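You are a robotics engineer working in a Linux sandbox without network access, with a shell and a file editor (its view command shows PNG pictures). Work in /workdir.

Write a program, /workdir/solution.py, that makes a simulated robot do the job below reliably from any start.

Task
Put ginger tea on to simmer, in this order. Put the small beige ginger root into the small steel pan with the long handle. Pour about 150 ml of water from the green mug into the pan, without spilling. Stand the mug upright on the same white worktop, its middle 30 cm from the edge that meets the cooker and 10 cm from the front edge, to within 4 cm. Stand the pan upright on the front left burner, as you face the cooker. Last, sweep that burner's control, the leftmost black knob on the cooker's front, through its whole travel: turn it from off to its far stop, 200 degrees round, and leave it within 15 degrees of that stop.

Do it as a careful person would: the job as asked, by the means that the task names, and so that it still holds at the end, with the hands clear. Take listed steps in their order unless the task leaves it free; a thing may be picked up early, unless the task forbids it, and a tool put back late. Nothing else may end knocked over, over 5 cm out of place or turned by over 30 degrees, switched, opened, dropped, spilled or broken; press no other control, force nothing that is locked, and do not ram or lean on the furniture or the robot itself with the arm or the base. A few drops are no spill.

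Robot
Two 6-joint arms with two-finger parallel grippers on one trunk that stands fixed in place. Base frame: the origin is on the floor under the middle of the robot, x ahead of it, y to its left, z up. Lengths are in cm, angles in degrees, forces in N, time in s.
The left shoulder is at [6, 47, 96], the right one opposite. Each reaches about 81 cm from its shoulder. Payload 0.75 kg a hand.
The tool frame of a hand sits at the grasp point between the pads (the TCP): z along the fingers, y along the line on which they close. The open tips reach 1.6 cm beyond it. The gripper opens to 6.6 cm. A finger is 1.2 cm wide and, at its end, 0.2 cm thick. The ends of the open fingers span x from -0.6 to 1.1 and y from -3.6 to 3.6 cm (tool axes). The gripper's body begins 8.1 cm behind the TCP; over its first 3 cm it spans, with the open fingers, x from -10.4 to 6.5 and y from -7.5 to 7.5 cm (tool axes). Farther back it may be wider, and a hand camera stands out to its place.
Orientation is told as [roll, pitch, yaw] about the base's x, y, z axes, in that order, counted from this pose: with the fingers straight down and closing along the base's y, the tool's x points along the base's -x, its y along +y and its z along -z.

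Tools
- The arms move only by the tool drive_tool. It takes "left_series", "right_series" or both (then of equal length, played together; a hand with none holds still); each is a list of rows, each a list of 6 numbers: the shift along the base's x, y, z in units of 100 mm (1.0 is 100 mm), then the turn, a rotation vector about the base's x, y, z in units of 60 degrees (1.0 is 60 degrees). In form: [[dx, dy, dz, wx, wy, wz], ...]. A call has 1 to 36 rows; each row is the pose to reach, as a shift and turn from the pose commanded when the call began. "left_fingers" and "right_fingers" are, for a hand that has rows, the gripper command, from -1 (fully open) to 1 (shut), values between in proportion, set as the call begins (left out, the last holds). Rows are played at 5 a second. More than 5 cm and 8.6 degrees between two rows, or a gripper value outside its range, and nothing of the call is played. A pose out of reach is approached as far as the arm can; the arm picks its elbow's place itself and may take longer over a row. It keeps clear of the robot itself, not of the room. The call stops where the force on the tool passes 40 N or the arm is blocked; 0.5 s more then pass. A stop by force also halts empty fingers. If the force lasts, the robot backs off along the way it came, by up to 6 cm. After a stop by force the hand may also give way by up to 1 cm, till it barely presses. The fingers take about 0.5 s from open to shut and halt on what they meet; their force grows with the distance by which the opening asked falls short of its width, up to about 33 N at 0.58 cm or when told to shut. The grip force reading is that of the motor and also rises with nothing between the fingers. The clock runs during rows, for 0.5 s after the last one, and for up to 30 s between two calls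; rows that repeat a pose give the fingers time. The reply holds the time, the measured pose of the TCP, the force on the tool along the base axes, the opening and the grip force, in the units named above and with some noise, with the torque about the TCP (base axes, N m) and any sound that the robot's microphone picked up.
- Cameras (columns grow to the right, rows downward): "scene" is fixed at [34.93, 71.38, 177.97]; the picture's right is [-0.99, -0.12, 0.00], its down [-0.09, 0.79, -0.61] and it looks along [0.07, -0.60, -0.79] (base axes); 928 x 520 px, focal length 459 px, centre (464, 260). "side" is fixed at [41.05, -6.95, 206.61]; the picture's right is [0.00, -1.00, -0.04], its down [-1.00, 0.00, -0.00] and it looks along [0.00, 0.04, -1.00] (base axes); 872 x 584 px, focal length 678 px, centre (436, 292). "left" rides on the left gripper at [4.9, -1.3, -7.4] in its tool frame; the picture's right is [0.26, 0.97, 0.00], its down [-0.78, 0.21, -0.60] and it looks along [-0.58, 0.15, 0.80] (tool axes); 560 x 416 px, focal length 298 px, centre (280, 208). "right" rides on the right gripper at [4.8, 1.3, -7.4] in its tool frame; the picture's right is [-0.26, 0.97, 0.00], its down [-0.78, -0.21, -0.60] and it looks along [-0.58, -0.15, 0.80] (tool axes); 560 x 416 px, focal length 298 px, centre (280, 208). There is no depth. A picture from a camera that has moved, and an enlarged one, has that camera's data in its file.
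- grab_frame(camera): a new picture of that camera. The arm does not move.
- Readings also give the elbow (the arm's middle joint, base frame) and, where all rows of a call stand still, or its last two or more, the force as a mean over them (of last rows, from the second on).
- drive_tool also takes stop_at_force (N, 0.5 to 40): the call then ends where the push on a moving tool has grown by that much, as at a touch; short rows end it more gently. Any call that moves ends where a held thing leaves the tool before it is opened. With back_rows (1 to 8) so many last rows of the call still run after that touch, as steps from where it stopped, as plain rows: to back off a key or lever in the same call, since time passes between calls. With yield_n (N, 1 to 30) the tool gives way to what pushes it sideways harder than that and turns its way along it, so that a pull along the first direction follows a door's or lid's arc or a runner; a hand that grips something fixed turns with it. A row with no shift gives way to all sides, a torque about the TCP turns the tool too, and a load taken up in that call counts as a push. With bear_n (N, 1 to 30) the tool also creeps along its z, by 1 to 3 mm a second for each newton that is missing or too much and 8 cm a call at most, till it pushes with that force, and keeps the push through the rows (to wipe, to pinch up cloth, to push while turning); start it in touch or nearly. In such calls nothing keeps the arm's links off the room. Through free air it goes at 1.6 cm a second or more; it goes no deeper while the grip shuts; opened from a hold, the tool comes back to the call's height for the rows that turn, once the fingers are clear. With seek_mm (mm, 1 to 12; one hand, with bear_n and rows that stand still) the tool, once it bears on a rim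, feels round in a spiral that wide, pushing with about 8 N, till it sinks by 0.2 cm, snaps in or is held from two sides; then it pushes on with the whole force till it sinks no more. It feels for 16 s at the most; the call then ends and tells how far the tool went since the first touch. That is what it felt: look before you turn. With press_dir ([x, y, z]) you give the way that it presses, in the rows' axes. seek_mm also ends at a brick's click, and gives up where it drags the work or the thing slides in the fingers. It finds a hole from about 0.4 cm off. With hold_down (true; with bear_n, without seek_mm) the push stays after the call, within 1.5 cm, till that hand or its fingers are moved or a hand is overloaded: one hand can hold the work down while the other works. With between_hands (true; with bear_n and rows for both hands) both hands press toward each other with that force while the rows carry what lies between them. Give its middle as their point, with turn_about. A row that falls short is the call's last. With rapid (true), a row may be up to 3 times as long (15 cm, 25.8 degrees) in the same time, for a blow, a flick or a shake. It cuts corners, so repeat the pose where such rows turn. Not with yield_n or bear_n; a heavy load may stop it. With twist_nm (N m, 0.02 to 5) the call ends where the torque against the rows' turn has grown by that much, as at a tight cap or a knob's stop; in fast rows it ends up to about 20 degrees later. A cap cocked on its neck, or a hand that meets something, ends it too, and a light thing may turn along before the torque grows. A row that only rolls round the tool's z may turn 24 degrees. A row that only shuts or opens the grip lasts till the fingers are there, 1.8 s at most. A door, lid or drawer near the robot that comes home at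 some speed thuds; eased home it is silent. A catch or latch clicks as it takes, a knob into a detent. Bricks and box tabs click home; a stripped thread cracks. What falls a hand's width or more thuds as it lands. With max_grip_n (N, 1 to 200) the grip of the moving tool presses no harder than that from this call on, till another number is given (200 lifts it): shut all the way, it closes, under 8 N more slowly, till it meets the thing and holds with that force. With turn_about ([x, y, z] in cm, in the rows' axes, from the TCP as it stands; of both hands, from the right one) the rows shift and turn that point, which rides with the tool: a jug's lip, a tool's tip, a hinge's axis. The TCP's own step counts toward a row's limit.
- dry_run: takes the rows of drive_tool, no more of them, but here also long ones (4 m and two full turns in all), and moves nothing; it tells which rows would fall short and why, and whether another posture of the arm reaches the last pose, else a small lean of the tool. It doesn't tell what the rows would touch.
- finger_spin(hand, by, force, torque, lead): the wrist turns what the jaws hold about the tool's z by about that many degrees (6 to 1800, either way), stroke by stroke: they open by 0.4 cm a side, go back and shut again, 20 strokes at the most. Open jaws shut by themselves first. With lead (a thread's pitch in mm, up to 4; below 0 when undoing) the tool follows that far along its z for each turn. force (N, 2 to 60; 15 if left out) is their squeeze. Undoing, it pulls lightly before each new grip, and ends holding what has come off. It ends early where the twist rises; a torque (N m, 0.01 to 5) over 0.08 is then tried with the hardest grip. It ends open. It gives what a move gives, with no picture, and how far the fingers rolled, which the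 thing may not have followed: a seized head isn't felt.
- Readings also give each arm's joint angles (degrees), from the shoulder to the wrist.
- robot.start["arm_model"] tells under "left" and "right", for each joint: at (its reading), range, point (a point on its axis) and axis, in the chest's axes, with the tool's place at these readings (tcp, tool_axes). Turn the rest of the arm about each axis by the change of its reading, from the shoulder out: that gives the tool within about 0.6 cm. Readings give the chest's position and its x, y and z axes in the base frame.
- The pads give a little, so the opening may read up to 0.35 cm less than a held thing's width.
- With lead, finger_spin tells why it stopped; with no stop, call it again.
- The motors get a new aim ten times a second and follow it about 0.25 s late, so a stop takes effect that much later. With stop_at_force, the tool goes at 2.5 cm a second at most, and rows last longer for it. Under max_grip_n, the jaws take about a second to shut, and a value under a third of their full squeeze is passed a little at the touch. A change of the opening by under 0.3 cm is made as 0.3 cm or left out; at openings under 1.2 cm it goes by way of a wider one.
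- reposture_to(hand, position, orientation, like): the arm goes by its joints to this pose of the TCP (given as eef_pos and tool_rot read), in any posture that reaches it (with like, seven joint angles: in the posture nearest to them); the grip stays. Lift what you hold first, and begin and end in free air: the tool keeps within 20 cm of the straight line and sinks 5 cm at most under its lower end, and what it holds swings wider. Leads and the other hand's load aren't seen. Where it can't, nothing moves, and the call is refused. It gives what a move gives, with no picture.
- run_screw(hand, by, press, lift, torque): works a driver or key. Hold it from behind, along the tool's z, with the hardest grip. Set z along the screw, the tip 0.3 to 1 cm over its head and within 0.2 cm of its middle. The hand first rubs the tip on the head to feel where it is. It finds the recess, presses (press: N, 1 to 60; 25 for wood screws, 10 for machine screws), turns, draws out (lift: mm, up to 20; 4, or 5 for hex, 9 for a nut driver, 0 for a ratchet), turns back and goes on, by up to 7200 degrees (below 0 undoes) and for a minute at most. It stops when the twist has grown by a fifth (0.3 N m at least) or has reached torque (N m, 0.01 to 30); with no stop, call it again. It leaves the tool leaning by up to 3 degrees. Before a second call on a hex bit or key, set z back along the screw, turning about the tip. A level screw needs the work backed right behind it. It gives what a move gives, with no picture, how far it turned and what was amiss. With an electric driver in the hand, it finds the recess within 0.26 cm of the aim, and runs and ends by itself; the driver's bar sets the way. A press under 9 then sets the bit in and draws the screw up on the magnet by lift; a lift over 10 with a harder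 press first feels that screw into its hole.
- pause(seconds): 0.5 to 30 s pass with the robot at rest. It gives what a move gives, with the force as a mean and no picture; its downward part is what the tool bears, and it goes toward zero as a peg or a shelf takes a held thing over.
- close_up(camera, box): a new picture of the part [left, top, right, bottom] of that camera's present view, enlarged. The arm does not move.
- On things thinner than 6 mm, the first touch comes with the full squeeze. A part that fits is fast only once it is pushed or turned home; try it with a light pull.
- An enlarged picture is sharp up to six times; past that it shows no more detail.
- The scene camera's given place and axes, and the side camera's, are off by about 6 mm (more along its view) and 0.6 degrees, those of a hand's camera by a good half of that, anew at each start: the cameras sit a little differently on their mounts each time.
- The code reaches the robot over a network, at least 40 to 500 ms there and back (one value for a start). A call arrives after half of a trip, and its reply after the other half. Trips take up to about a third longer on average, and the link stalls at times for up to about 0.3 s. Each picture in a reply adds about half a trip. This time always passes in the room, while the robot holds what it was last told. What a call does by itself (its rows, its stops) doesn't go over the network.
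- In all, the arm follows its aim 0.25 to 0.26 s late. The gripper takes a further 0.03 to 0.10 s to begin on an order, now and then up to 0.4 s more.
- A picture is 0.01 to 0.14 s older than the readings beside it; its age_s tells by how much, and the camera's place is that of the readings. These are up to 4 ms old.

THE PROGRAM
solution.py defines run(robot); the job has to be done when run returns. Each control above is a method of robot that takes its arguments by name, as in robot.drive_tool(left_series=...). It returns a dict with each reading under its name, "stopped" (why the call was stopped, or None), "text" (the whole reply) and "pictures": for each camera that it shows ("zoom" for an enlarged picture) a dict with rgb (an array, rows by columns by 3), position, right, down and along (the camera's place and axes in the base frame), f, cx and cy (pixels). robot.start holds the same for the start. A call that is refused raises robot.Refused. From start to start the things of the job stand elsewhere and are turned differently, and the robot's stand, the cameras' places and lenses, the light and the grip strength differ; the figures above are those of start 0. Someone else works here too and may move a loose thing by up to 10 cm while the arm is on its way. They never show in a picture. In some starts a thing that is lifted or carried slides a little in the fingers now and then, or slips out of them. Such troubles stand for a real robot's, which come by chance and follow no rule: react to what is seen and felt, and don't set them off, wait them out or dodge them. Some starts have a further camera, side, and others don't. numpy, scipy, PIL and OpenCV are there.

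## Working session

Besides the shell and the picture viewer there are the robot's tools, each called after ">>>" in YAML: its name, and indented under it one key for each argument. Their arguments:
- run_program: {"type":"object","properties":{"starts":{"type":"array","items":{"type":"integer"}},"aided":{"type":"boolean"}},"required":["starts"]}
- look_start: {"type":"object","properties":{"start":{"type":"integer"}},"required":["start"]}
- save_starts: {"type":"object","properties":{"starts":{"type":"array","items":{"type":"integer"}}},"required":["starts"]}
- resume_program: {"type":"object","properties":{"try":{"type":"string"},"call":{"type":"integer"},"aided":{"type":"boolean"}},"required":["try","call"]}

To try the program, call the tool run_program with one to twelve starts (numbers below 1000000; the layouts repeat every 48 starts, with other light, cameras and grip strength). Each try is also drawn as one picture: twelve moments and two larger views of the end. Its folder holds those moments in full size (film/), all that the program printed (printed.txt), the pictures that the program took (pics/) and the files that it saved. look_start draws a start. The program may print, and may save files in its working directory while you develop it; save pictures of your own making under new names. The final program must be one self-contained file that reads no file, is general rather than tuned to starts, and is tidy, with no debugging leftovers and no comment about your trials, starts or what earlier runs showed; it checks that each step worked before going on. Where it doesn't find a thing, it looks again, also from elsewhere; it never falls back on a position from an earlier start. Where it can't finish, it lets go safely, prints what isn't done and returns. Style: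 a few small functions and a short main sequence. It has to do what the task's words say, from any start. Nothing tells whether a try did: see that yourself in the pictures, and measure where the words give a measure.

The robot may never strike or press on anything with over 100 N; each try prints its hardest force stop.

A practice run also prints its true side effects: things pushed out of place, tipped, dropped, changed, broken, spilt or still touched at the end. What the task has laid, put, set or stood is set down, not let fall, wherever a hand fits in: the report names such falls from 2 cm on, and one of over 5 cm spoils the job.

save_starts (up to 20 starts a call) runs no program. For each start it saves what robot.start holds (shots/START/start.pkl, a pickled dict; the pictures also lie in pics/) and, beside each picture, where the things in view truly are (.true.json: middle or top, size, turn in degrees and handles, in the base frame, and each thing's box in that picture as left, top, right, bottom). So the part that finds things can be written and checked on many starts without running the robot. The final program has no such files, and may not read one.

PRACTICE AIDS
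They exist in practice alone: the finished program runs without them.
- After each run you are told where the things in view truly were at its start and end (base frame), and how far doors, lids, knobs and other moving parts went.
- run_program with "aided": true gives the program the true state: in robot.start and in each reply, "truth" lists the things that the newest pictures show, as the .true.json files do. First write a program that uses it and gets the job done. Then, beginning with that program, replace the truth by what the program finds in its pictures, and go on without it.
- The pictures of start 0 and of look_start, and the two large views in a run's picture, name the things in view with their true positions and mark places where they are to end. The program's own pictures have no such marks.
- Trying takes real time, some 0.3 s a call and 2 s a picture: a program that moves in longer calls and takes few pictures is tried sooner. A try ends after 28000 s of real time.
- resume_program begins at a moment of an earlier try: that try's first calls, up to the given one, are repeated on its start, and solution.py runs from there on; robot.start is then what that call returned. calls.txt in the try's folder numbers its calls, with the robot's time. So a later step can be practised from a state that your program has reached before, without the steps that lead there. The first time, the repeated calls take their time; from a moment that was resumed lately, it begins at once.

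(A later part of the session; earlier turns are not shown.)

```bash
cd /workdir; cat src/a_geom.py src/b_view.py src/c_models.py
```

```text
"""Ginger tea: ginger into the pan, water from the mug, mug aside, pan on the burner, knob round.

Lengths are in cm, angles in degrees, places in the robot's base frame.
"""
import copy
from collections import namedtuple
from itertools import chain, product

import cv2
import numpy as np
from scipy import ndimage
from scipy.spatial import ConvexHull, cKDTree
from scipy.spatial.transform import Rotation

X, Y, Z = np.eye(3)
FINGERS_DOWN = np.diag([-1.0, 1.0, -1.0])

SHOULDERS = {"left": np.array([6.0, 47.0, 96.0]), "right": np.array([6.0, -47.0, 96.0])}
UPPER_ARM, FOREARM, HAND_LENGTH, ELBOW_OFFSET = 30.6, 30.0, 20.0, 11.25
FULL_STRETCH = 58.5
CAMERA_PLACE = np.array([4.9, 0, -7.4])
JOINT_RANGE = np.array([(-175, 175), (-104, 70), (0, 0), (2, 178), (-175, 175), (-105, 126), (-175, 175)])

WORKTOP_Z, GRATE_Z, CLEAR_Z = 91.4, 94.6, 108.0
MUG_RADIUS, MUG_BORE, MUG_HEIGHT, MUG_DEPTH, EAR_COURSE = 3.87, 3.5, 9.5, 8.9, 162
HOOKED_AXES = Rotation.from_rotvec([62, -95, -72], degrees=True).as_matrix()
PAN_RADIUS, PAN_HEIGHT, HANDLE_COURSE = 6.8, 6.9, -125
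DIAL_RADIUS, KNOB_TRAVEL = 3.1, 200


# ---------------------------------------------------------------- geometry

def norm(v):
    return np.linalg.norm(v, axis=-1)


def unit(v):
    v = np.asarray(v, float)
    return v / norm(v)[..., None]


def heading(angle):
    """Level unit vector(s) at this angle from the base's x axis."""
    a = np.radians(angle)
    return np.stack([np.cos(a), np.sin(a), np.zeros_like(a)], -1)


def bearing(v):
    return np.degrees(np.arctan2(v[1], v[0]))


def wrap(angle):
    return (angle + 180) % 360 - 180


def turn(vector):
    """Rotation matrix of a rotation vector."""
    return Rotation.from_rotvec(vector, degrees=True).as_matrix()


def turn_of(matrix):
    return Rotation.from_matrix(matrix).as_rotvec(degrees=True)


def angle_between(a, b):
    return np.degrees(np.arccos(np.clip(unit(a) @ unit(b), -1, 1)))


def swing_between(a, b):
    """The shortest rotation vector that turns one direction into another."""
    axis = np.cross(a, b)
    return axis / max(norm(axis), 1e-9) * angle_between(a, b)


def tool_axes(along, closing):
    z = unit(along)
    y = unit(closing - z * (closing @ z))
    return np.column_stack([np.cross(y, z), y, z])


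def aim(course, dip):
    """Tool axes that point along a course, dipped below level, the jaws closing level."""
    d = np.radians(dip)
    return tool_axes(heading(course) * np.cos(d) - Z * np.sin(d), heading(course + 90))


# ---------------------------------------------------------------- pictures

def sample(image, pixels):
    return ndimage.map_coordinates(image, [pixels[..., 1] - 0.5, pixels[..., 0] - 0.5], order=1, mode="nearest")


class View:
    """A picture with its camera; `hidden` marks the pixels that the hand's own fingers cover."""

    def __init__(self, picture):
        self.rgb = np.asarray(picture["rgb"], np.float32)
        self.eye = np.array(picture["position"], float)
        self.axes = np.array([picture[k] for k in ("right", "down", "along")], float)
        self.f, self.centre = picture["f"], np.array([picture["cx"], picture["cy"]], float)
        self.size = np.array(self.rgb.shape[1::-1])
        self.hidden = np.zeros(self.rgb.shape[:2], np.uint8)
        self.maps = {}

    def project(self, points):
        c = (points - self.eye) @ self.axes.T
        return self.centre + self.f * c[..., :2] / np.maximum(c[..., 2:], 0.05)

    def rays(self, pixels):
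        return unit((pixels - self.centre) / self.f @ self.axes[:2] + self.axes[2])

    def scale(self, points):
        """Pixels to the cm at these points."""
        return self.f / np.maximum((points - self.eye) @ self.axes[2], 1.0)

    def box(self, place, radius):
        """A part of the picture, of the picture's shape, that holds this much round a place."""
        half = np.minimum(radius * self.scale(place) * self.size / self.size[1], self.size / 2)
        middle = np.clip(self.project(place), half, self.size - half)
        return np.r_[middle - half, middle + half].round().astype(int).tolist()

    def shows(self, pixels):
        inside = np.all((pixels > 1) & (pixels < self.size - 1), -1)
        u, v = np.moveaxis(np.clip(pixels, 0, self.size - 1).astype(int), -1, 0)
        return inside & (self.hidden[v, u] == 0)

    def read(self, quality, pixels):
        """How green, dark, ... the picture is at these pixels, for the light that falls there."""
        if quality not in self.maps:
            light = cv2.blur(self.rgb.mean(2), (61, 61)) + 25
            self.maps[quality] = QUALITIES[quality](*np.moveaxis(cv2.GaussianBlur(self.rgb, (0, 0), 0.7), -1, 0)) / light
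        return sample(self.maps[quality], pixels)

    def without_cooker(self, corner):
        """The same view with all to the right of the worktop hidden."""
        view = copy.copy(self)
        rays = self.rays(np.dstack(np.meshgrid(*(np.arange(n) + 0.5 for n in self.size))))
        beside = self.eye[1] + rays[..., 1] * (corner[2] - self.eye[2]) / np.minimum(rays[..., 2], -1e-3)
        view.hidden = self.hidden | (beside < corner[1] + 0.8)
        return view

    def hide(self, points):
        outline = self.project(points).clip(-5000, 5000).astype(np.int32)
        cv2.fillConvexPoly(self.hidden, cv2.convexHull(outline), 1)

    def hide_fingers(self, tcp, axes, opening):
        ribs = [(1.8, -0.8, 0.8, -0.15, 0.45), (-3.5, -3.5, 2.3, 0.2, 2.7), (-5.5, -4.6, 3.1, 0.4, 3.1),
                (-7.0, -4.6, 3.0, 0.5, 3.1)]
        for side in (-1, 1):
            corners = np.array([(x, side * (opening / 2 + y), z)
                                for z, *box in ribs for x in box[:2] for y in box[2:]])
            self.hide(tcp + corners @ axes.T)
        smooth = cv2.medianBlur(self.rgb.astype(np.uint8), 5).astype(float)
        grey = (smooth.max(2) < 150) & (np.ptp(smooth, axis=2) < 12 + 0.33 * smooth.max(2))
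        self.hidden = cv2.dilate(cv2.dilate(self.hidden, np.ones((9, 9))) & grey, np.ones((9, 9)))

    def rotate(self, rotation, pivot):
        self.eye = pivot + rotation @ (self.eye - pivot)
        self.axes = self.axes @ rotation.T


QUALITIES = {
    "green": lambda r, g, b: 3 * np.maximum(g - r, -0.1 * g),
    "dark": lambda r, g, b: -0.45 * (r + g + b),
    "tan": lambda r, g, b: 2.5 * np.minimum(0.8 * r - b, 4 * (g - 0.5 * r)),
    "pale": lambda r, g, b: 3 * r,
    "white": lambda r, g, b: 1.3 * np.minimum(np.minimum(r, g), b),
}


def squaring_turn(view, doubt):
    """The rotation that makes the room's straight edges in a view run along the base axes."""
    grey = np.sqrt(view.rgb.mean(2) * 255).astype(np.uint8)
    found = cv2.createLineSegmentDetector().detect(grey)[0]
    if found is None:
        return np.eye(3)
    ends = found.reshape(-1, 2, 2) + 0.5
    length = norm(ends[:, 1] - ends[:, 0])
    keep = (length > 12) & view.shows(ends.mean(1))
    if keep.sum() < 5:
        return np.eye(3)
    rays, length = view.rays(ends[keep]), length[keep]
    normals = unit(np.cross(rays[:, 0], rays[:, 1]))
    noise = np.hypot(0.5 / length, 0.004)[:, None] * np.sqrt(1 - unit(rays.sum(1)) ** 2).clip(0.2)
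    doubt = np.radians(doubt)
    steps = np.linspace(-2.4, 2.4, 15) * doubt
    tries = np.stack(np.meshgrid(steps, steps, steps), -1).reshape(-1, 3)
    misses = (normals + np.cross(tries[:, None], normals)) / (noise + 0.17 * doubt)
    votes = np.exp(-0.5 * (misses ** 2).min(2)) @ np.minimum(length, 80)
    best = Rotation.from_rotvec(tries[np.argmax(votes * np.exp(-0.02 * (norm(tries) / doubt) ** 2))])
    each = np.arange(len(normals))
    for width in (4, 3, 3, 2, 1.5, 1.5, 1.5):
        n = best.apply(normals)
        axis = np.abs(n / noise).argmin(1)
        miss = (n / noise)[each, axis]
        slope = np.cross(n, np.eye(3)[axis]) / noise[each, axis, None]
        weighted = slope.T / (1 + (miss / width) ** 2) ** 2
        step = np.linalg.solve(weighted @ slope + np.eye(3) / doubt ** 2,
                               weighted @ miss + best.as_rotvec() / doubt ** 2)
        best = Rotation.from_rotvec(-step) * best
    return best.as_matrix()


# ---------------------------------------------------------------- fitting outlines to pictures
# A pose is [x, y, z, yaw, lean about x, lean about y]. A model takes the camera's place in the
# thing's own frame and gives the edges seen from there.

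Edge = namedtuple("Edge", "points inward seen quality")


def axes_of(pose):
    return turn([pose[4], pose[5], 0]) @ turn(Z * pose[3])


def pose_of(place, axes):
    lean = swing_between(Z, axes[:, 2])
    return np.r_[place, bearing(turn(-lean) @ axes[:, 0]), lean[:2]]


def curve_edge(points, inward, eye, quality, seen=True):
    """An edge along a curve; the quality is higher on the side that `inward` points to."""
    across = unit(np.cross(np.gradient(points, axis=0), points - eye))
    across *= np.where((across * inward).sum(1) < 0, -1, 1)[:, None]
    return Edge(points, across, np.broadcast_to(seen, len(points)), quality)


def bar_edges(spine, half_width, half_depth, eye, quality):
    """Both sides of a bar of oval section whose spine lies in the x-z plane."""
    along = unit(np.gradient(spine, axis=0))
    across = unit(np.cross(along, spine - eye))
    reach = np.hypot(half_width * across[:, 1], half_depth * (across * np.cross(along, Y)).sum(1))
    return [Edge(spine + s * reach[:, None] * across, -s * across, np.ones(len(spine), bool), quality)
            for s in (1, -1)]


def hull_edge(points, eye, quality):
    """The outline of a convex body."""
    sight = aim(bearing(points.mean(0) - eye), angle_between(Z, points.mean(0) - eye) - 90)
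    local = (points - eye) @ sight
    flat = local[:, :2] / np.maximum(local[:, 2:], 0.5)
    corners = ConvexHull(flat).vertices
    corners = np.r_[corners, corners[0]]
    length = np.r_[0, np.cumsum(norm(np.diff(flat[corners], axis=0)))]
    at = np.linspace(0, length[-1], 48, endpoint=False)
    outline = np.column_stack([np.interp(at, length, column) for column in points[corners].T])
    return curve_edge(outline, points.mean(0) - outline, eye, quality)


def resample(table, count):
    table = np.array(table, float)
    at = np.linspace(0, len(table) - 1, count)
    return np.column_stack([np.interp(at, np.arange(len(table)), column) for column in table.T])


def placed_edges(view, model, pose):
    axes = axes_of(pose)
    return [Edge(pose[:3] + e.points @ axes.T, e.inward @ axes.T, e.seen, e.quality)
            for e in model((view.eye - pose[:3]) @ axes)]


def contrast(view, model, pose, shifts, margin):
    """For each shift of the pose, how plainly the picture shows the model's outline (at most 1)."""
    total, count, expected = 0, 0, 0
    for edge in placed_edges(view, model, pose):
        points, step = edge.points[edge.seen] + shifts[:, None], margin * edge.inward[edge.seen]
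        inner, outer = view.project(points + step), view.project(points - step)
        rise = view.read(edge.quality.strip("~"), inner) - view.read(edge.quality.strip("~"), outer)
        rise = 0.5 * np.tanh(np.abs(rise) * 3) if "~" in edge.quality else np.tanh(rise * 1.5)
        shown = view.shows(inner) & view.shows(outer)
        total, count, expected = total + (rise * shown).sum(1), count + shown.sum(1), expected + len(edge.seen)
    return total / np.maximum(0.5 * (count + expected), 1)


def grid(reach, step):
    """Shifts of up to `reach` along x, y and z."""
    lines = [np.arange(-int(r / s), int(r / s) + 1) * s for r, s in zip(reach, np.broadcast_to(step, 3))]
    return np.stack(np.meshgrid(*lines), -1).reshape(-1, 3)


def candidates(view, model, pose, shifts, yaws, margin, count):
    """The best few, well apart, of all these shifts and turns of a pose."""
    poses = [pose + np.r_[0, 0, 0, yaw, 0, 0] for yaw in yaws]
    scores = np.array([contrast(view, model, p, shifts, margin) for p in poses])
    found = []
    for _ in range(count):
        i, j = np.unravel_index(scores.argmax(), scores.shape)
        found.append(poses[i] + np.r_[shifts[j], 0, 0, 0])
        scores[:, norm(shifts - shifts[j]) < 1.5] = -1
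    return found


def search(view, model, pose, shifts, yaws, margin):
    return candidates(view, model, pose, shifts, yaws, margin, 1)[0]


def edge_offsets(view, edge, reach):
    """How far inward of each point of an edge the picture has a step, and how clear that is."""
    offsets = np.linspace(-1.5, 1.5, 31) * reach
    pixels = view.project(edge.points[:, None] + offsets[:, None] * edge.inward[:, None])
    profile = view.read(edge.quality.strip("~"), pixels)
    width = np.clip(1.0 / np.median(view.scale(edge.points)) / (0.1 * reach), 1.2, 4)
    rise = ndimage.gaussian_filter1d(profile, width, order=1, mode="nearest") * width * 2.5
    rise = np.abs(rise) if "~" in edge.quality else rise
    peak = (rise * np.exp(-0.5 * (offsets / reach) ** 2))[:, 2:-2].argmax(1) + 2
    before, at, after = (rise[np.arange(len(peak)), peak + k] for k in (-1, 0, 1))
    exact = peak + np.clip(0.5 * (after - before) / np.maximum(2 * at - before - after, 1e-6), -1, 1)
    clear = np.clip((at - 0.05) / 0.15, 0, 1)
    return (exact - 15) * 0.1 * reach, clear, edge.seen & view.shows(pixels[:, 10:21]).all(1)


def fit(views, model, pose, doubt, reach=0.8):
    """Settles a pose on the edges in the views. Gives it with the share of the outline that agrees."""
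    start, doubt = np.array(pose, float), np.array(doubt, float)
    pose, free = start.copy(), np.flatnonzero(doubt)
    for reach in reach * np.array([1, 1, 0.7, 0.5, 0.35, 0.25, 0.25]):
        slopes, misses, weights, counted, seen = [], [], [], [], 0
        spins = np.radians([turn_of(axes_of(pose + 0.01 * step) @ axes_of(pose).T) * 100 for step in np.eye(6)[3:]])
        for view in views:
            for edge in placed_edges(view, model, pose):
                near = max(reach, 2 / np.median(view.scale(edge.points)))
                miss, clear, shown = edge_offsets(view, edge, near)
                slopes.append(np.c_[edge.inward, np.cross(edge.points - pose[:3], edge.inward) @ spins.T][:, free])
                misses.append(miss)
                weights.append(clear * shown / (1 + (2 * miss / near) ** 2) ** 2)
                counted.append(shown)
                seen += edge.seen.sum()
        slope, miss, weight = np.vstack(slopes), np.concatenate(misses), np.concatenate(weights)
        weighted, prior = slope.T * weight / 0.15 ** 2, 1 / doubt[free] ** 2
        pose[free] += np.linalg.solve(weighted @ slope + np.diag(prior),
                                      weighted @ miss - prior * (pose - start)[free])
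    return pose, weight.sum() / max(np.concatenate(counted).sum(), 0.5 * seen)


def best_fit(view, model, poses, doubt, reach):
    return max((fit([view], model, pose, doubt, reach) for pose in poses), key=lambda found: found[1])


# ---------------------------------------------------------------- the things' shapes

MUG_EAR = resample([(4.3, 0, 7.7), (5.3, 0, 8.05), (6.3, 0, 7.75), (6.95, 0, 6.8), (7.15, 0, 5.5),
                    (6.75, 0, 4.1), (6.0, 0, 3.0), (5.2, 0, 2.3), (4.3, 0, 1.95)], 17)
PAN_GRIP = resample([(9.4, 0, 5.5, 1.2), (11, 0, 5.95, 1.15), (13, 0, 6.5, 1.33), (15, 0, 7.1, 1.48),
                     (17, 0, 7.65, 1.52), (19, 0, 8.2, 1.5), (20.3, 0, 8.55, 1.4)], 22)
PAN_GRIP_SKIN = np.vstack([[x, 0, z] + heading(np.arange(0, 360, 15)) @ [wide * Y, wide * (0.7 * Z - 0.2 * X), 0 * X]
                           for x, _, z, wide in [*PAN_GRIP[::3], (21.2, 0, 8.8, 0.95), (21.7, 0, 8.95, 0.3)]])


def before_cylinder(points, eye, radius, height):
    """Which points have an upright cylinder on their line of sight, before or behind them."""
    ray = points - eye
    nearest = -(ray[:, :2] @ eye[:2]) / (ray[:, :2] ** 2).sum(1)
    rise = np.where(np.abs(ray[:, 2]) < 1e-6, 1e-6, ray[:, 2])
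    ends = np.sort(np.column_stack([-eye[2] / rise, (height - eye[2]) / rise]), 1)
    t = np.clip(nearest, ends[:, 0], ends[:, 1])
    return norm(eye[:2] + t[:, None] * ray[:, :2]) < radius


def mug_body(eye):
    facing = bearing(eye)
    half = np.degrees(np.arccos(MUG_RADIUS / max(norm(eye[:2]), MUG_RADIUS + 0.1)))
    heights = np.linspace(1, MUG_HEIGHT - 0.5, 14)[:, None] * Z
    edges = [curve_edge(MUG_RADIUS * heading(a) + heights, -heading(a), eye, "green")
             for a in (facing - half, facing + half)]
    front = heading(facing + np.linspace(-0.9, 0.9, 20) * half)
    around = heading(facing + np.linspace(-180, 180, 36, endpoint=False))
    if eye[2] > -2.5:
        foot = curve_edge(3.32 * front + 0.55 * Z, Z, eye, "green")
        edges.append(foot._replace(points=foot.points - 0.55 * foot.inward))
    else:
        edges.append(curve_edge(3.35 * around, around, eye, "green"))
    if eye[2] > MUG_HEIGHT + 1.5:
        edges.append(curve_edge(3.75 * around + MUG_HEIGHT * Z, around, eye, "green"))
    else:
        edges.append(curve_edge(3.85 * front + (MUG_HEIGHT - 0.05) * Z, -Z, eye, "green"))
    return edges


def mug_ear(eye):
    return [e._replace(seen=~before_cylinder(e.points, eye, MUG_RADIUS + 0.2, MUG_HEIGHT))
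            for e in bar_edges(MUG_EAR, 0.75, 0.45, eye, "green")]


def mug_model(eye):
    return mug_body(eye) + mug_ear(eye)


def pan_handle(eye):
    edges = bar_edges(PAN_GRIP[:, :3], PAN_GRIP[:, 3], 1.05, eye, "dark")
    arc = np.radians(np.linspace(20, 160, 6))
    root = np.column_stack([9.1 - 0.25 * np.sin(arc), 1.1 * np.cos(arc), 5.4 + 0.9 * np.sin(arc)])
    return edges + [curve_edge(root, X, eye, "dark")]


def pan_handle_end_on(eye):
    return [hull_edge(PAN_GRIP_SKIN, eye, "dark")]


def pan_bowl(eye, spout=0.0):
    angles = np.linspace(-180, 180, 48, endpoint=False)
    spout = spout * np.exp(-((angles + 90) / 17) ** 2)
    rim = (PAN_RADIUS + spout)[:, None] * heading(angles) + PAN_HEIGHT * Z
    far = heading(bearing(eye) + 180 + np.linspace(-70, 70, 16))
    floor = 6.1 * far + 0.5 * Z
    at_rim = floor + (eye - floor) * (PAN_HEIGHT - 0.5) / max(eye[2] - 0.5, 0.1)
    return [curve_edge(rim, -heading(angles), eye, "~dark"),
            curve_edge(floor, Z, eye, "~dark", norm(at_rim[:, :2]) < 6)]


def pan_model(eye):
    return pan_handle(eye) + pan_bowl(eye, spout=0.85)


def ginger_model(eye):
    around = heading(np.linspace(0, 360, 28, endpoint=False))
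    radii, centre = np.array([3.2, 1.35, 1.05]), 1.05 * Z
    towards = unit((eye - centre) / radii)
    side = unit(np.cross(towards, X + 0.01 * Y))
    ring = around[:, :1] * side + around[:, 1:2] * np.cross(towards, side)
    return [curve_edge(centre + ring * radii, -ring * radii, eye, "tan")]


def burner_model(eye):
    """The part of a burner's pale ring that its cap doesn't hide."""
    around = heading(bearing(eye) + np.linspace(-120, 120, 42))
    return [curve_edge(5.6 * around, -around, eye, "pale")]


def corner_model(eye):
    """The worktop's corner between its front edge and the cooker."""
    run = np.linspace(1, 32, 32)[:, None]
    slab = 2.9 * Z * (eye[0] < 0)
    return [curve_edge(run * X + 0.4 * Y, Y, eye, "white"), curve_edge(run * Y - slab, X + Z * (eye[0] < 0), eye, "white")]


def dial_model(eye):
    """The dial plate of a cooker knob; z is the knob's axis, x is up. Its foot is lost against a dark gap."""
    around = heading(np.linspace(-140, 140, 41))
    return [curve_edge(DIAL_RADIUS * around + 0.2 * Z, -around, eye, "dark")]


def mark_model(eye):
    """The yellow mark on a knob's bar."""
    line = np.linspace(0.6, 1.6, 12)[:, None] * X + 2.9 * Z
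    return [curve_edge(line + 0.14 * s * Y, -s * Y, eye, "tan") for s in (1, -1)]


# ---------------------------------------------------------------- keeping clear

def block(xs, ys, zs):
    lines = [np.linspace(low, high, int((high - low) / 1.2) + 2) for low, high in (xs, ys, zs)]
    return np.stack(np.meshgrid(*lines), -1).reshape(-1, 3)


def tube(radius, low, high):
    return np.vstack([radius * heading(np.arange(0, 360, 50 / radius)) + z * Z for z in np.arange(high, low - 0.1, -0.95)])


def hand_cloud(opening):
    """Points on the gripper, in its tool frame."""
    finger = np.vstack([block((-wide, wide + 0.2), (opening / 2, opening / 2 + thick), (z, z))
                        for z, wide, thick in resample([(1.6, 0.6, 0.2), (-2.4, 2, 1.8), (-6.4, 3, 2.7)], 9)])
    return np.vstack([finger, finger * [1, -1, 1], block((-3, 3), (-7.7, 7.7), (-11, -7.2)),
                      block((4, 6.5), (-2.4, 2.4), (-9.3, -6.8)), block((-10.4, -3), (-2.5, 2.5), (-14, -9)),
                      block((-3, 3), (-2.5, 2.5), (-20, -11))])


GINGER_CLOUD = np.vstack([block((-3.3, 3.3), (-0.7, 0.7), (0.7, 1.6)), block((-2, 2), (-1.4, 1.4), (0, 2.2))])
MUG_CLOUD = np.vstack([tube(MUG_RADIUS, 0, MUG_HEIGHT), *(MUG_EAR + [0.5, y, 0] for y in (-0.8, 0.8))])
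PAN_CLOUD = np.vstack([tube(PAN_RADIUS, 0, PAN_HEIGHT), block((-1, 1), (-7.6, -7.6), (PAN_HEIGHT, PAN_HEIGHT)),
                       block((7, 9), (-1, 1), (6.2, 6.2)), *(PAN_GRIP[:, :3] + [0, y, 1] for y in (-1.2, 0, 1.2))])


def placed(cloud, pose):
    return pose[:3] + cloud @ axes_of(pose).T


def clearance(cloud, obstacles):
    """The least distance, counted up to 2 cm, from a cloud of points to a tree of obstacles."""
    return min(obstacles.query(cloud, distance_upper_bound=2)[0].min(), 2)
```

```bash
cd /workdir; cat src/d_arm.py src/e_find.py
```

```text
# ---------------------------------------------------------------- the arms

class Setback(Exception):
    """A step has gone wrong and has to be begun again."""


def postures(side, place, axes):
    """Both sets of joint angles (wrist bent either way) that reach a pose; none if it is too far."""
    mirror = -1 if side == "left" else 1
    span = span_of(side, place, axes)
    reach = norm(span)
    if not 9 < reach < UPPER_ARM + FOREARM - 0.3:
        return []
    lift, fold = (np.degrees(np.arccos((a * a + reach * reach - b * b) / (2 * a * reach)))
                  for a, b in ((UPPER_ARM, FOREARM), (FOREARM, UPPER_ARM)))
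    waist, lean = bearing(span), angle_between(Z, span)
    at_wrist = (turn(Z * waist) @ turn(Y * (lean + fold))).T @ axes
    bend = angle_between(Z, at_wrist[:, 2])
    first = bearing(at_wrist[:, 2])
    last = bearing((turn(Z * first) @ turn(Y * bend)).T @ at_wrist[:, 0])
    return [np.array([mirror * waist, lean - lift - ELBOW_OFFSET, 0, lift + fold + ELBOW_OFFSET,
                      mirror * wrap(first + flip), sign * bend, mirror * wrap(last + flip)])
            for flip, sign in ((0, 1), (180, -1))]


def leeway(joints):
    """Degrees that the joint nearest to its stop has left."""
    return np.delete(np.minimum(joints - JOINT_RANGE[:, 0], JOINT_RANGE[:, 1] - joints), 2).min()


def wrist_ease(joints):
    return np.minimum(joints - JOINT_RANGE[:, 0], JOINT_RANGE[:, 1] - joints)[4:].min()


def span_of(side, place, axes):
    """From the shoulder to the wrist."""
    return place - HAND_LENGTH * axes[:, 2] - SHOULDERS[side]


def in_reach(side, place, axes):
    return (norm(span_of(side, place, axes)) < FULL_STRETCH - 0.2
            and any(leeway(joints) > 5 for joints in postures(side, place, axes)))


def drawn_in(side, place, axes):
    """The place itself or, if it is too far, the nearest one on its level that the arm stretches to."""
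    span = span_of(side, place, axes)
    excess = norm(span[:2]) - np.sqrt(max(FULL_STRETCH ** 2 - span[2] ** 2, 0))
    return place - max(excess, 0) * heading(bearing(span))


def first_in_reach(side, poses):
    for pose in poses:
        if in_reach(side, *pose):
            return pose
    raise Setback(f"the {side} arm can't reach")


def between(start, end, step, swing):
    """Poses from one to another, the last included, at most `step` and `swing` apart."""
    rotation = turn_of(end[1] @ start[1].T)
    count = int(np.ceil(max(norm(end[0] - start[0]) / step, norm(rotation) / swing, 1)))
    return [(start[0] + share * (end[0] - start[0]), turn(share * rotation) @ start[1])
            for share in np.arange(1, count + 1) / count]


class Hand:
    """An arm with its gripper and camera. `skew` is what the tool is truly turned beyond its reading."""

    def __init__(self, robot, side, readings):
        self.robot, self.side, self.readings = robot, side, readings
        self.skew = np.eye(3)
        self.load = self.hold = self.taken_at = None

    def call(self, control, **arguments):
        reply = getattr(self.robot, control)(**arguments)
        self.readings.update(reply)
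        return reply

    def reading(self, name):
        return np.array(self.readings[f"{self.side}_{name}"], float)

    @property
    def place(self):
        return self.reading("eef_pos")

    @property
    def read_axes(self):
        return Rotation.from_euler("xyz", self.reading("tool_rot"), degrees=True).as_matrix() @ FINGERS_DOWN

    @property
    def axes(self):
        return self.read_axes @ self.skew

    @property
    def opening(self):
        return float(self.reading("grip_width"))

    @property
    def span(self):
        return span_of(self.side, self.place, self.axes)

    def note_hold(self, pose):
        """Remembers how the thing at this pose sits in the hand."""
        self.hold = self.axes.T @ (pose[:3] - self.place), self.axes.T @ axes_of(pose)

    def held_pose(self, slip=np.eye(3)):
        return pose_of(self.place + self.axes @ slip @ self.hold[0], self.axes @ slip @ self.hold[1])

    def bringing(self, place, axes):
        """The tool's pose that has the held thing at this place, with these axes."""
        tool = axes @ self.hold[1].T
        return place - tool @ self.hold[0], tool

    def play(self, poses, **options):
        """Plays poses as rows, from where the tool is. Tells whether they all ran."""
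        place, axes = self.place, self.axes
        for first in range(0, len(poses), 36):
            part = poses[first:first + 36]
            rows = [np.r_[(p - place) / 10, turn_of(a @ axes.T) / 60].tolist() for p, a in part]
            if self.call("drive_tool", **{f"{self.side}_series": rows}, **options)["stopped"]:
                print('STOP', self.readings['stopped'][:75])  #dbg
                self.check_load()
                return False
            if norm(turn_of(part[-1][1] @ self.axes.T)) > 6: print('SHORT', self.reading('joint angles').round())  #dbg
            place, axes = part[-1]
        self.check_load()
        return True

    def move(self, place, axes=None, speed=12.0, within=4.0, **options):
        """Goes straight to a pose and makes up for sag till it is `within` so many cm of it."""
        axes = self.axes if axes is None else axes
        goal = drawn_in(self.side, place, axes), axes
        stops = 0
        for _ in range(5):
            poses = between((self.place, self.axes), goal, speed / 5, min(0.6 * speed, 8))
            stopped = not self.play(poses + poses[-1:], **options)
            miss = max(norm(goal[0] - self.place), norm(turn_of(goal[1] @ self.axes.T)) / 4)
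            if miss < within or stopped and "stop_at_force" in options:
                return
            stops += stopped
            if stops > (3 if self.load else 1):
                raise Setback(f"the {self.side} arm is blocked")
            if stopped and self.load and norm(self.span) > 42 and self.place[2] > self.taken_at[0][2] + 2:
                self.fold()

    def creep(self, place, axes):
        """Goes straight in short steps, so that the joints' friction can't take the tool far off the line."""
        for pose in between((self.place, axes), (place, axes), 1.1, 8):
            self.move(*pose, speed=4, within=0.6)

    def fold(self):
        """Draws a loaded arm in, first raising the shoulder and then bending the elbow.

        Were both done at once with the arm stretched, the joints' friction would read as a collision.
        """
        span, axes = self.span, self.axes
        high, eased = (self.place - span + turn(angle * unit(np.cross(span, Z))) @ span * 1.005 for angle in (15, 10))
        corners = [(place, axes) for place in (self.place, high, eased, np.r_[eased[:2], self.place[2] + 1])]
        self.play([pose for start, end in zip(corners, corners[1:]) for pose in between(start, end, 1.4, 8)])
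        print('folded', norm(span).round(1), norm(self.span).round(1), self.place, self.reading('wrist_force'))  #dbg

    def swing_to(self, place, axes):
        """Goes through free air by the joints, into the posture that is farthest from their stops."""
        place = drawn_in(self.side, place, axes @ self.skew.T)
        like = max(postures(self.side, place, axes @ self.skew.T), key=wrist_ease)
        orientation = Rotation.from_matrix(axes @ self.skew.T @ FINGERS_DOWN).as_euler("xyz", degrees=True)
        return not self.call("reposture_to", hand=self.side, position=place.tolist(), orientation=orientation.tolist(),
                             like=like.tolist())["stopped"]

    def travel(self, place, axes):
        """Rises clear of the things on the worktop, crosses over, and comes down to a pose."""
        if self.place[2] < CLEAR_Z - 1:
            self.move(np.r_[self.place[:2], CLEAR_Z])
        self.swing_to(np.r_[place[:2], max(place[2], CLEAR_Z)], axes)
        self.move(place, axes, within=0.6)

    def park(self):
        place = SHOULDERS[self.side] + [22, 0, 20]
        if norm(self.place - place) > 4:
            self.travel(place, FINGERS_DOWN)

    def hover(self, target, distance, dip, aside=0.12):
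        """Has the camera look at a place past the fingers, as steeply as the arm can, up to `dip`."""
        course = bearing(target - SHOULDERS[self.side])
        ahead = distance * np.array([-0.11, aside if self.side == "left" else -aside, 1])
        self.travel(*first_in_reach(self.side, [(target - aim(course, d) @ ahead, aim(course, d))
                                                for d in range(dip, 25, -3)]))

    def overlook(self, target, distance):
        """Has the camera, rolled above the fingers, look down between them at a place beyond the arm's reach."""
        course = bearing(target - SHOULDERS[self.side])

        def pose(dip):
            sight = aim(course, dip)[:, 2]
            axes = turn(130 * sight) @ aim(course, dip + 22)
            return target - distance * sight - axes @ CAMERA_PLACE, axes
        self.travel(*first_in_reach(self.side, map(pose, range(48, 10, -3))))

    def touch(self, direction, force, rows):
        """Goes on until the tool bears lightly on something."""
        self.play([(self.place, self.axes)] * rows, bear_n=force, press_dir=direction.tolist())

    def fingers(self, opening, rows=3, **options):
        command = float(np.clip(1 - opening / 3.3, -1, 1))
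        self.play([(self.place, self.axes)] * rows, **{f"{self.side}_fingers": command}, **options)
        return self.opening

    def check_load(self):
        if self.load and self.opening < self.load.least_width:
            name, self.load = self.load.name, None
            raise Setback(f"the {name} isn't between the fingers")

    def grasp(self, thing, pose, force):
        """Shuts the fingers on the thing that stands at this pose."""
        self.fingers(0, rows=8, max_grip_n=force)
        self.note_hold(pose)
        self.load, self.taken_at = thing, (self.place, self.axes)
        self.check_load()

    def set_down(self, place, axes):
        """Carries the load over a pose of the tool and lowers it till it stands."""
        self.move(np.r_[place[:2], max(self.place[2], place[2] + 6)], axes, speed=8, within=1.5)
        self.move(place + 6 * Z, axes, speed=6, within=0.5)
        self.move(place + 1.5 * Z, axes, speed=2.5, within=0.6, stop_at_force=35)
        print('over', self.place - place, self.reading('wrist_force'))  #dbg
        self.move(place - 0.3 * Z, axes, speed=2, stop_at_force=35)
        print('further', self.place - place, self.reading('wrist_force'))  #dbg

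    def withdraw(self):
        """Puts a load back where it was taken, draws the open fingers back, and parks."""
        if self.load:
            place, axes = self.taken_at
            self.move(np.r_[self.place[:2], max(self.place[2] + 3, place[2] + 7)], axes, speed=6)
            self.set_down(place, axes)
        if self.place[2] < CLEAR_Z:
            self.let_go(-8 * self.axes[:, 2])
        elif self.opening < 6:
            self.fingers(6.6)
        self.park()

    def let_go(self, away):
        """Opens as far as the load needs, draws back, and opens fully."""
        load, self.load = self.load, None
        self.fingers(max(load.free_width if load else 2.3, self.opening + 0.5), rows=4)
        self.move(self.place + away, speed=6)
        self.fingers(6.6)

    def close_up(self, view, place, radius):
        """An enlarged picture of what lies round a place in the view just taken."""
        zoomed = View(self.call("close_up", camera=self.side, box=view.box(place, radius))["pictures"]["zoom"])
        zoomed.hide_fingers(self.place, self.read_axes, self.opening)
        zoomed.rotate(self.axes @ self.read_axes.T, self.place)
        return zoomed

    def look(self, level=True):
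        """A picture of the hand's camera, set square by the room's edges."""
        view = View(self.call("grab_frame", camera=self.side)["pictures"][self.side])
        view.hide_fingers(self.place, self.read_axes, self.opening)
        if level:
            self.skew = self.read_axes.T @ squaring_turn(view, 3.0) @ self.read_axes
        view.rotate(self.axes @ self.read_axes.T, self.place)
        return view

    def hide_load(self, view):
        if self.load:
            view.hide(placed(1.08 * self.load.cloud, self.held_pose()))
        return view


# ---------------------------------------------------------------- finding things

# `body` is the part of `model` that is sought first, turned by each of `yaws`, to within `margin`.
Thing = namedtuple("Thing", "name body model cloud yaws margin sure least_width free_width")
MUG = Thing("mug", mug_body, mug_model, MUG_CLOUD, [0], 0.7, 0.33, 0.35, 2.3)
PAN = Thing("pan", pan_bowl, pan_model, PAN_CLOUD, [0], 0.3, 0.42, 1.0, 6.6)
BOWL = PAN._replace(model=pan_bowl, sure=0.38)
GINGER = Thing("ginger", ginger_model, ginger_model, GINGER_CLOUD, range(0, 180, 15), 0.6, 0.45, 1.0, 4.2)


def find(view, thing, near, shifts, near_by):
    """The pose of a thing that stands at one of these shifts from a pose, or None.

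    From near by, its height is fitted too, and a fainter outline will do, the more so where it was expected.
    """
    spots = candidates(view, thing.body, np.r_[near[:4], 0, 0], shifts, thing.yaws, thing.margin, 6)
    if thing.model is not thing.body:
        around = grid((1.8 * thing.margin,) * 2 + (0,), 0.6 * thing.margin + 0.1)
        spots = [search(view, thing.model, spot, around, range(0, 360, 5), 0.38) for spot in spots]
    pose, score = best_fit(view, thing.model, spots, [2, 2, near_by, 15 * (thing is not BOWL), 0, 0], 0.6)
    pose[3] = wrap(pose[3])
    LOG.append((thing.name, pose, score))  #dbg
    share = 1 if not near_by else 0.75 if norm(pose[:2] - near[:2]) > 2 else 0.55
    return pose if score > share * thing.sure else None


def find_corner(view):
    pose = search(view, corner_model, np.r_[38, -5, WORKTOP_Z, 0, 0, 0], grid((20, 35, 0), 0.7), [0], 0.8)
    pose, score = fit([view], corner_model, pose, [2, 2, 0, 0, 0, 0])
    LOG.append(('corner', pose, score))  #dbg
    return pose[:3] if score > 0.5 else None
LOG = []  #dbg
```

```bash
cd /workdir; cat src/f_kitchen.py src/g_ginger.py src/h_mug.py
```

```text
class Kitchen:
    """The hands, the fixed cameras, where the things were last seen, and the worktop's corner at the cooker."""

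    def __init__(self, robot):
        readings = dict(robot.start)
        self.left, self.right = Hand(robot, "left", readings), Hand(robot, "right", readings)
        self.cameras = [name for name in ("scene", "side") if name in robot.start["pictures"]]
        self.corner = self.burner = None
        self.poses = {}
        self.water_to_keep = None

    def fixed_views(self, place, radius):
        """Each fixed camera's enlarged picture of what lies round a place."""
        for camera in self.cameras:
            whole = View(self.left.call("grab_frame", camera=camera)["pictures"][camera])
            view = View(self.left.call("close_up", camera=camera, box=whole.box(place, radius))["pictures"]["zoom"])
            view.rotate(squaring_turn(whole, 0.5), view.eye)
            yield view

    def hand_views(self, places):
        """Pictures from the left hand, which looks at each of these places in turn."""
        for place in places:
            self.left.hover(place, 26, 75)
            yield self.left.look()

    def find(self, view, thing, near, reach, near_by=False):
        """The pose of a thing on the worktop, within reach (x, y) of a pose, or None."""
        shifts = grid((*reach, 0), 1.15 * thing.margin)
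        x, y, _ = (near[:3] + shifts - self.corner).T
        shifts = shifts[(x > 0) & (y > 0) & (x < (37 if thing.name == "pan" else 27))]
        return find(view.without_cooker(self.corner) if thing is PAN else view, thing, near, shifts, near_by)

    def park(self):
        self.right.park()
        self.left.park()

    def survey(self):
        """Finds the worktop's corner, which counts once a near look shows it where another picture did."""
        self.park()
        ahead = np.array([48.0, 8, WORKTOP_Z])
        spots = [ahead + [-8, y, 0] for y in (-5, -17, 7)]
        for guess in map(find_corner, chain(self.fixed_views(ahead, 50), self.hand_views(spots))):
            if guess is not None:
                self.corner = find_corner(next(self.hand_views([guess + [4, 8, 0]])))
                print('corner', [(p[:2], round(float(s), 2)) for n, p, s in LOG[-2:]], turn_of(self.left.skew))  #dbg
                if self.corner is not None and norm(self.corner - guess) < 4:
                    return self.locate(GINGER, MUG, PAN)
        raise Setback("the worktop's corner wasn't found")

    def locate(self, *things):
        """Seeks things all over the worktop, from one viewpoint after another."""
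        self.park()
        middle = np.r_[self.corner + [18, 22, 0], 0]
        spots = [self.corner + [x, y, 0] for x, y in ((12, 20), (22, 12), (12, 35))]
        for view in chain(self.fixed_views(middle[:3], 30), self.hand_views(spots)):
            found = {thing.name: self.find(view, thing, middle, (18, 22)) for thing in things}
            print('locate', [(n, p[:4], round(float(s), 2)) for n, p, s in LOG[-len(things):]])  #dbg
            self.poses.update({name: pose for name, pose in found.items() if pose is not None})
            things = [thing for thing in things if found[thing.name] is None]
            if not things:
                return
        raise Setback(f"the {things[0].name} wasn't found")

    def inspect(self, hand, thing, go_and_look):
        """Takes a near look at a thing, following it if it has been moved. Gives its pose and the view."""
        for _ in range(5):
            expected = self.poses[thing.name]
            view = go_and_look(expected)
            seen = self.find(view, thing, expected, (11, 11), near_by=True)
            print('inspect', LOG[-1][0], LOG[-1][1][:4], round(LOG[-1][2], 2), turn_of(hand.skew))  #dbg
            if seen is None and hand.load:
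                break
            if seen is None:
                self.locate(PAN if thing is BOWL else thing)
            elif norm(seen[:2] - expected[:2]) > 3:
                self.poses[thing.name] = np.r_[seen[:2], expected[2], seen[3:]]
            else:
                self.poses[thing.name] = seen
                return seen, view
        raise Setback(f"the {thing.name} doesn't show from near by")

    def look_down(self, hand, thing, spot, distance, dip, aside=0.12):
        """Inspects a thing from above, aiming at a spot given in its own frame."""
        def go_and_look(pose):
            hand.hover(placed(spot, pose), distance, dip, aside)
            return hand.hide_load(hand.look())
        return self.inspect(hand, thing, go_and_look)

    def overlook_pan(self):
        def go_and_look(pose):
            self.right.overlook(pose[:3] + 12 * Z, 34)
            return self.right.look()
        self.inspect(self.right, PAN, go_and_look)

    def obstacles(self, *things):
        return cKDTree(np.vstack([placed(thing.cloud, self.poses[thing.name]) for thing in things]))


# ---------------------------------------------------------------- the ginger

def ginger_grip(ginger, axes):
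    """The tool's place with the fingertips beside the root, a little past its middle, just short of the worktop."""
    tips = ginger[:3] + 1.4 * heading(bearing(-axes[:, 0])) + (0.45 + 2.3 * abs(axes[2, 1]) - 0.6 * axes[2, 0]) * Z
    return tips - 1.6 * axes[:, 2] * [0.5, 0.5, 1]


def ginger_approach(side, ginger, obstacles):
    """Tool axes that come at the root steeply and lengthwise, as far as reach and its neighbours allow."""
    toward = bearing(ginger[:3] - SHOULDERS[side])
    along = toward + (ginger[3] - toward + 90) % 180 - 90
    cloud = hand_cloud(4.8)
    options = []
    for askew, dip, bank in product(range(-24, 25, 8), range(45, 95, 7), (-12, 0, 12)):
        axes = turn(heading(along + askew) * bank) @ aim(along + askew, dip)
        way = [ginger_grip(ginger, axes) - back * axes[:, 2] for back in (0, 4, 8)]
        if in_reach(side, way[0], axes):
            room = min(clearance(place + cloud @ axes.T, obstacles) for place in way)
            options.append((room - (askew / 30) ** 2 - abs(bank) / 40 - abs(dip - 78) / 80, axes))
    if not options:
        raise Setback("the ginger is out of reach")
    return max(options, key=lambda option: option[0])[1]


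def take_ginger(kitchen):
    hand = kitchen.left
    ginger, _ = kitchen.look_down(hand, GINGER, Z, 12, 80)
    axes = ginger_approach(hand.side, ginger, kitchen.obstacles(MUG, PAN))
    hand.move(ginger_grip(ginger, axes) - 10 * axes[:, 2], axes)
    hand.move(ginger_grip(ginger, axes) - 4 * axes[:, 2], axes, within=0.4)
    view = hand.look()
    ginger = search(view, ginger_model, ginger, grid((2, 2, 0), 0.3), [0], 0.4)
    ginger, score = fit([view], ginger_model, ginger, [2, 2, 1, 10, 0, 0], 0.6)
    print('near', ginger[:4], round(score, 2), turn_of(hand.skew))  #dbg
    if score < 0.35:
        raise Setback("the ginger isn't before the fingers")
    place = ginger_grip(ginger, axes)
    hand.move(place + 1.5 * Z, axes, speed=5, within=0.35, left_fingers=-0.45)
    hand.move(place, axes, speed=3, within=0.5)
    print('at ginger', hand.place - place, hand.reading('wrist_force'), axes[2])  #dbg
    hand.fingers(3.4)
    hand.touch(-Z, 3, 3)
    print('touched', hand.place - place, hand.reading('wrist_force'))  #dbg
    hand.grasp(GINGER, ginger, 20)
    print('gripped', hand.place - place, hand.opening)  #dbg
    if hand.opening > 3.3:
        hand.let_go(5 * Z)
        raise Setback("the fingers have caught more than the ginger")
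    del kitchen.poses["ginger"]
    hand.move(hand.place - 6 * axes[:, 2], speed=6)


def release_pose(hand, pan):
    """The tool's lowest pose over the pan's middle: the hand's camera stays above the rim, the root above the floor."""
    course = bearing(pan[:3] - SHOULDERS[hand.side])
    root = hand.hold[0] + GINGER_CLOUD @ hand.hold[1].T

    def lowest(dip):
        axes = aim(course, dip)
        return pan[:3] + max(PAN_HEIGHT + 0.2 - CAMERA_PLACE @ axes[2], 0.3 - (root @ axes[2]).min()) * Z, axes
    return first_in_reach(hand.side, map(lowest, range(68, 30, -1)))


def ginger_in_pan(kitchen):
    """Whether a patch much yellower than the steel shows in the pan's opening."""
    pan, view = kitchen.look_down(kitchen.left, BOWL, 3 * Z, 21, 70)
    opening = np.zeros_like(view.hidden)
    cv2.fillConvexPoly(opening, view.project(placed(tube(6.3, PAN_HEIGHT, PAN_HEIGHT), pan)).astype(np.int32), 1)
    red, _, blue = cv2.GaussianBlur(view.rgb, (0, 0), 1)[(opening > 0) & (view.hidden == 0)].T
    yellow = (red - blue) / (red + 10)
    print('ginger area', (yellow > np.median(yellow) + 0.28).sum() / view.scale(pan[:3]) ** 2)  #dbg
    return (yellow > np.median(yellow) + 0.28).sum() > 3 * view.scale(pan[:3]) ** 2


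def put_ginger(kitchen):
    hand = kitchen.left
    if "ginger" not in kitchen.poses:
        if ginger_in_pan(kitchen):
            return
        kitchen.locate(GINGER)
    take_ginger(kitchen)
    pan, _ = kitchen.look_down(hand, BOWL, 4 * Z, 19, 70, aside=0.75)
    place, axes = release_pose(hand, pan)
    hand.move(np.r_[place[:2], pan[2] + 14], axes, within=0.6)
    hand.move(place + 2.5 * Z, axes, speed=6, within=0.4)
    hand.move(place, axes, speed=3)
    print('release', place - pan[:3], hand.place - place, 'dip', round(angle_between(Z, axes[:, 2]) - 90))  #dbg
    hand.let_go(12 * Z)
    if not ginger_in_pan(kitchen):
        raise Setback("the ginger doesn't show in the pan")


# ---------------------------------------------------------------- the water

def water_depth(view, mug):
    """How far below the rim the bluish waterline shows on the mug's far wall, and how plainly."""
    red, _, blue = np.moveaxis(np.log(view.rgb + 5), -1, 0)
    depths = np.arange(0.8, MUG_DEPTH + 0.5, 0.025)
    rim = mug[:3] + MUG_HEIGHT * Z + MUG_BORE * heading(bearing(mug[:3] - view.eye) + np.linspace(-85, 85, 41))

    def strongest_step(lean):
        tint = sample(2 * blue - 3 * red, view.project(rim + depths[:, None, None] * (lean - Z))).mean(1)
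        step = ndimage.gaussian_filter1d(tint, 3, order=1, mode="nearest") * 7.5
        return depths[step.argmax()], step.max() * np.exp(-0.5 * (norm(lean) / 0.12) ** 2)
    return max(map(strongest_step, grid((0.085, 0.085, 0), 0.01)), key=lambda found: found[1])


def tilt_holding(volume):
    """The tilt at which the mug just holds so many ml."""
    return np.interp(volume, (0, 154, 207, 260, 342), (80, 54, 45, 31, 0))


def measure_water(kitchen):
    """How many ml the mug holds, by three looks; None if no waterline shows. Notes the mug's best pose."""
    hand, volumes, fits = kitchen.left, [], []
    for distance in (21, 17, 14):
        mug, view = kitchen.look_down(hand, MUG, 2.5 * X + 7 * Z, distance, 86)
        zoomed = hand.close_up(view, mug[:3] + 7 * Z, 5)
        mug, score = fit([view, zoomed], mug_model, mug, [1, 1, 1, 5, 0, 0], 0.3)
        fits.append((mug, score))
        depth, plain = water_depth(zoomed, mug)
        print('water', mug[:4], round(score, 2), 'depth', round(depth, 2), round(plain, 2), 'ml', round((MUG_DEPTH - depth) * np.pi * MUG_BORE ** 2))  #dbg
        if score > 0.27 and plain > np.interp(depth, (5, 7.5), (0.25, 0.1)):
            volumes.append((MUG_DEPTH - depth) * np.pi * MUG_BORE ** 2)
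    kitchen.poses["mug"] = max(fits, key=lambda found: found[1])[0]
    return np.median(volumes) if volumes else None


def mug_grip(mug, back):
    """One finger goes through the ear, rolled to its slant, so that the mug stays hooked if the grip slackens."""
    axes = axes_of(mug) @ turn(17 * Y) @ aim(98, 23)
    return placed(np.array([7.05, 0, 4.85]), mug) + (2.4 - back) * axes[:, 2], axes


def hooked(axes):
    """How the mug sits in the hand when it has these axes there: the ear's bend is between the fingers."""
    return -axes @ [7.0, 0, 5.5], axes


def take_mug(kitchen):
    """Gives how far the arm's readings in this posture are off those with which it looks from above."""
    hand, mug = kitchen.left, kitchen.poses["mug"]
    hand.travel(*mug_grip(mug, 10))
    for back, reach in ((6, 2.4), (2.8, 1)):
        view = hand.look()
        spots = [mug, *candidates(view, mug_model, mug, grid([reach] * 3, 0.3), [0], 0.3, 3)]
        mug, score = best_fit(view, mug_model, spots, [2, 2, 2, 0.5, 0.5, 0.5], 0.6)
        print('near', mug, round(score, 2), turn_of(hand.skew))  #dbg
        if score < 0.3:
            raise Setback("the mug isn't before the fingers")
        hand.move(*mug_grip(mug, back), speed=5, within=0.25, left_fingers=0.12)
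    shift, kitchen.poses["mug"] = mug[:3] - kitchen.poses["mug"][:3], mug
    hand.move(*mug_grip(mug, 0), speed=3, left_fingers=0.35)
    hand.grasp(MUG, mug, 200)
    hand.hold = hooked(HOOKED_AXES)
    hand.move(hand.place + 4 * Z, speed=4, within=1.5)
    return shift


def pouring_pose(hand, pan, tilt, rise=0.0):
    """The mug leans to the left, with its lowest edge over the pan as well as its lip: water runs down to it."""
    course = bearing(pan[:3] - SHOULDERS[hand.side])
    ahead, left = heading(course), heading(course + 90)
    lean = turn(-ahead * tilt)
    aside = MUG_HEIGHT / 2 * np.sin(np.radians(max(tilt, 30))) + 0.6
    edge = pan[:3] - aside * left - 0.3 * rise * ahead + (PAN_HEIGHT + 0.6 + rise) * Z
    return hand.bringing(edge - MUG_RADIUS * lean @ left, lean @ turn(Z * (course + 246)))


def check_pan(kitchen, view):
    stands = kitchen.poses["pan"]
    handle, score = fit([view.without_cooker(kitchen.corner)], pan_handle, stands, [2, 2, 0, 0, 0, 0])
    print('handle', round(norm(handle[:2] - stands[:2]), 1), round(score, 2), end=' ')  #dbg
    if score < 0.2 or norm(handle[:2] - stands[:2]) > 2:
        raise Setback("the pan has been moved")


def watch_mug(kitchen, pan):
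    """The right hand's camera tells how the mug leans in the left hand. Gives the pan's place for that arm."""
    hand, stands = kitchen.left, kitchen.poses["pan"]
    shift = np.r_[stands[:3] - pan[:3], 0, 0, 0]
    view = kitchen.right.look(level=False)
    check_pan(kitchen, view)
    view = kitchen.right.close_up(view, placed(5 * Z, hand.held_pose() + shift), 11)
    spots = [search(view, mug_body, hand.held_pose(turn(slip)) + shift, grid((3, 3, 3), 0.5), [0], 0.5)
             for slip in (0 * Y, 10 * Y, 20 * Y, -10 * Y, 10 * Z, -10 * Z)]
    mug, _ = best_fit(view, mug_body, spots, [2, 2, 2, 0, 12, 12], 0.8)
    mug, score = fit([view], mug_body, mug, [2, 2, 2, 0, 12, 12], 0.5)
    if score < 0.3:
        raise Setback("the mug doesn't show in the hand")
    hand.hold = hooked(turn(swing_between(HOOKED_AXES[:, 2], hand.axes.T @ axes_of(mug)[:, 2])) @ HOOKED_AXES)
    middles = placed(4.75 * Z, hand.held_pose()), placed(4.75 * Z, mug)
    new = stands + np.r_[middles[0] - middles[1], 0, 0, 0]  #dbg
    print('watch', round(score, 2), 'tilt', round(norm(mug[4:]), 1), 'slid', turn_of(hand.hold[1] @ HOOKED_AXES.T).round(), 'pan', (new[:3] - pan[:3]).round(1), true_tilt(hand, MUG), *(true_error(hand, np.r_[mug[:3], hand.held_pose()[3:]], stands) or ()))  #dbg
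    return stands + np.r_[middles[0] - middles[1], 0, 0, 0]


def tip_mug(hand, pan, goal, step, rise=lambda tilt: 0):
    """Tilts the mug over the pan, `step` degrees a row."""
    for _ in range(3):
        tilt = norm(hand.held_pose()[4:])
        tilts = np.linspace(tilt, goal, int(abs(goal - tilt) / step) + 2)[1:]
        first, *rest = (pouring_pose(hand, pan, t, rise(t)) for t in (*tilts, goal))
        hand.play(between((hand.place, hand.axes), first, 1, 4) + rest)
        if abs(norm(hand.held_pose()[4:]) - goal) < 4:
            return
    raise Setback("the mug can't be tilted")


def pour(kitchen, volume):
    hand, pan = kitchen.left, kitchen.poses["pan"]
    ready, last = tilt_holding(volume) - 9, tilt_holding(kitchen.water_to_keep) - 1
    place, axes = pouring_pose(hand, pan, 20, rise=4.5)
    hand.move(np.r_[hand.place[:2], place[2] - 2], speed=6)
    hand.move(place, axes, speed=9, within=1.5)
    show(hand)  #dbg
    for rise in (2, 0.3):
        pan = watch_mug(kitchen, pan)
        hand.move(*pouring_pose(hand, pan, ready, rise), speed=6, within=0.6)
    for goal in ((ready + last) / 2, last - 5, last):
        pan = watch_mug(kitchen, pan)
        tip_mug(hand, pan, goal, 1.0)
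    hand.call("pause", seconds=2)
    show(hand); watch_mug(kitchen, pan); print('aimed', round(last, 1))  #dbg
    tip_mug(hand, pan, 20, 3.8, lambda tilt: min(4, max(last - tilt, 0) / 8))
    watch_mug(kitchen, pan)


def stand_mug(kitchen, goal):
    """The tool comes down as it took the mug, which lands on its edge and is rolled upright as the grip eases."""
    hand = kitchen.left
    stand = np.r_[goal[:2] - 0.9 * heading(EAR_COURSE)[:2], kitchen.poses["mug"][2], EAR_COURSE, 0, 0]
    place, axes = hand.taken_at
    place = np.r_[placed(7 * X, stand)[:2], place[2]]
    axes = turn(Z * (EAR_COURSE - bearing(axes @ HOOKED_AXES[:, 0]))) @ axes
    hanging = pose_of(place + axes @ hand.hold[0], axes @ hand.hold[1])
    shift = np.r_[stand[:2] - hanging[:2], max(stand[2] - placed(MUG.cloud, hanging)[:, 2].min() - 0.6, 0)]
    hand.set_down(place + shift, axes)
    show(hand); print(shift, true_tilt(hand, MUG))  #dbg
    hand.move(place, axes, speed=2, left_fingers=0.45)
    print('rolled', hand.place - place, true_tilt(hand, MUG))  #dbg
    kitchen.poses["mug"] = stand
    hand.let_go(-7 * hand.axes[:, 2])


def add_water(kitchen):
    goal = kitchen.corner + [10, 30, 0]
    for _ in range(4):
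        volume = measure_water(kitchen)
        if kitchen.water_to_keep is None:
            if volume is None:
                raise Setback("no water shows in the mug")
            kitchen.water_to_keep = volume - 150
        short = volume is not None and volume > kitchen.water_to_keep + 30
        if not short and norm(placed(0.9 * X, kitchen.poses["mug"])[:2] - goal[:2]) < 2.3:
            print('poured', kitchen.water_to_keep + 150 - (volume or 0))  #dbg
            return kitchen.park()
        if short:
            kitchen.overlook_pan()
        shift = take_mug(kitchen)
        if short:
            pour(kitchen, volume)
        stand_mug(kitchen, goal + shift)
    raise Setback("the mug isn't emptied enough or isn't in its place")
```

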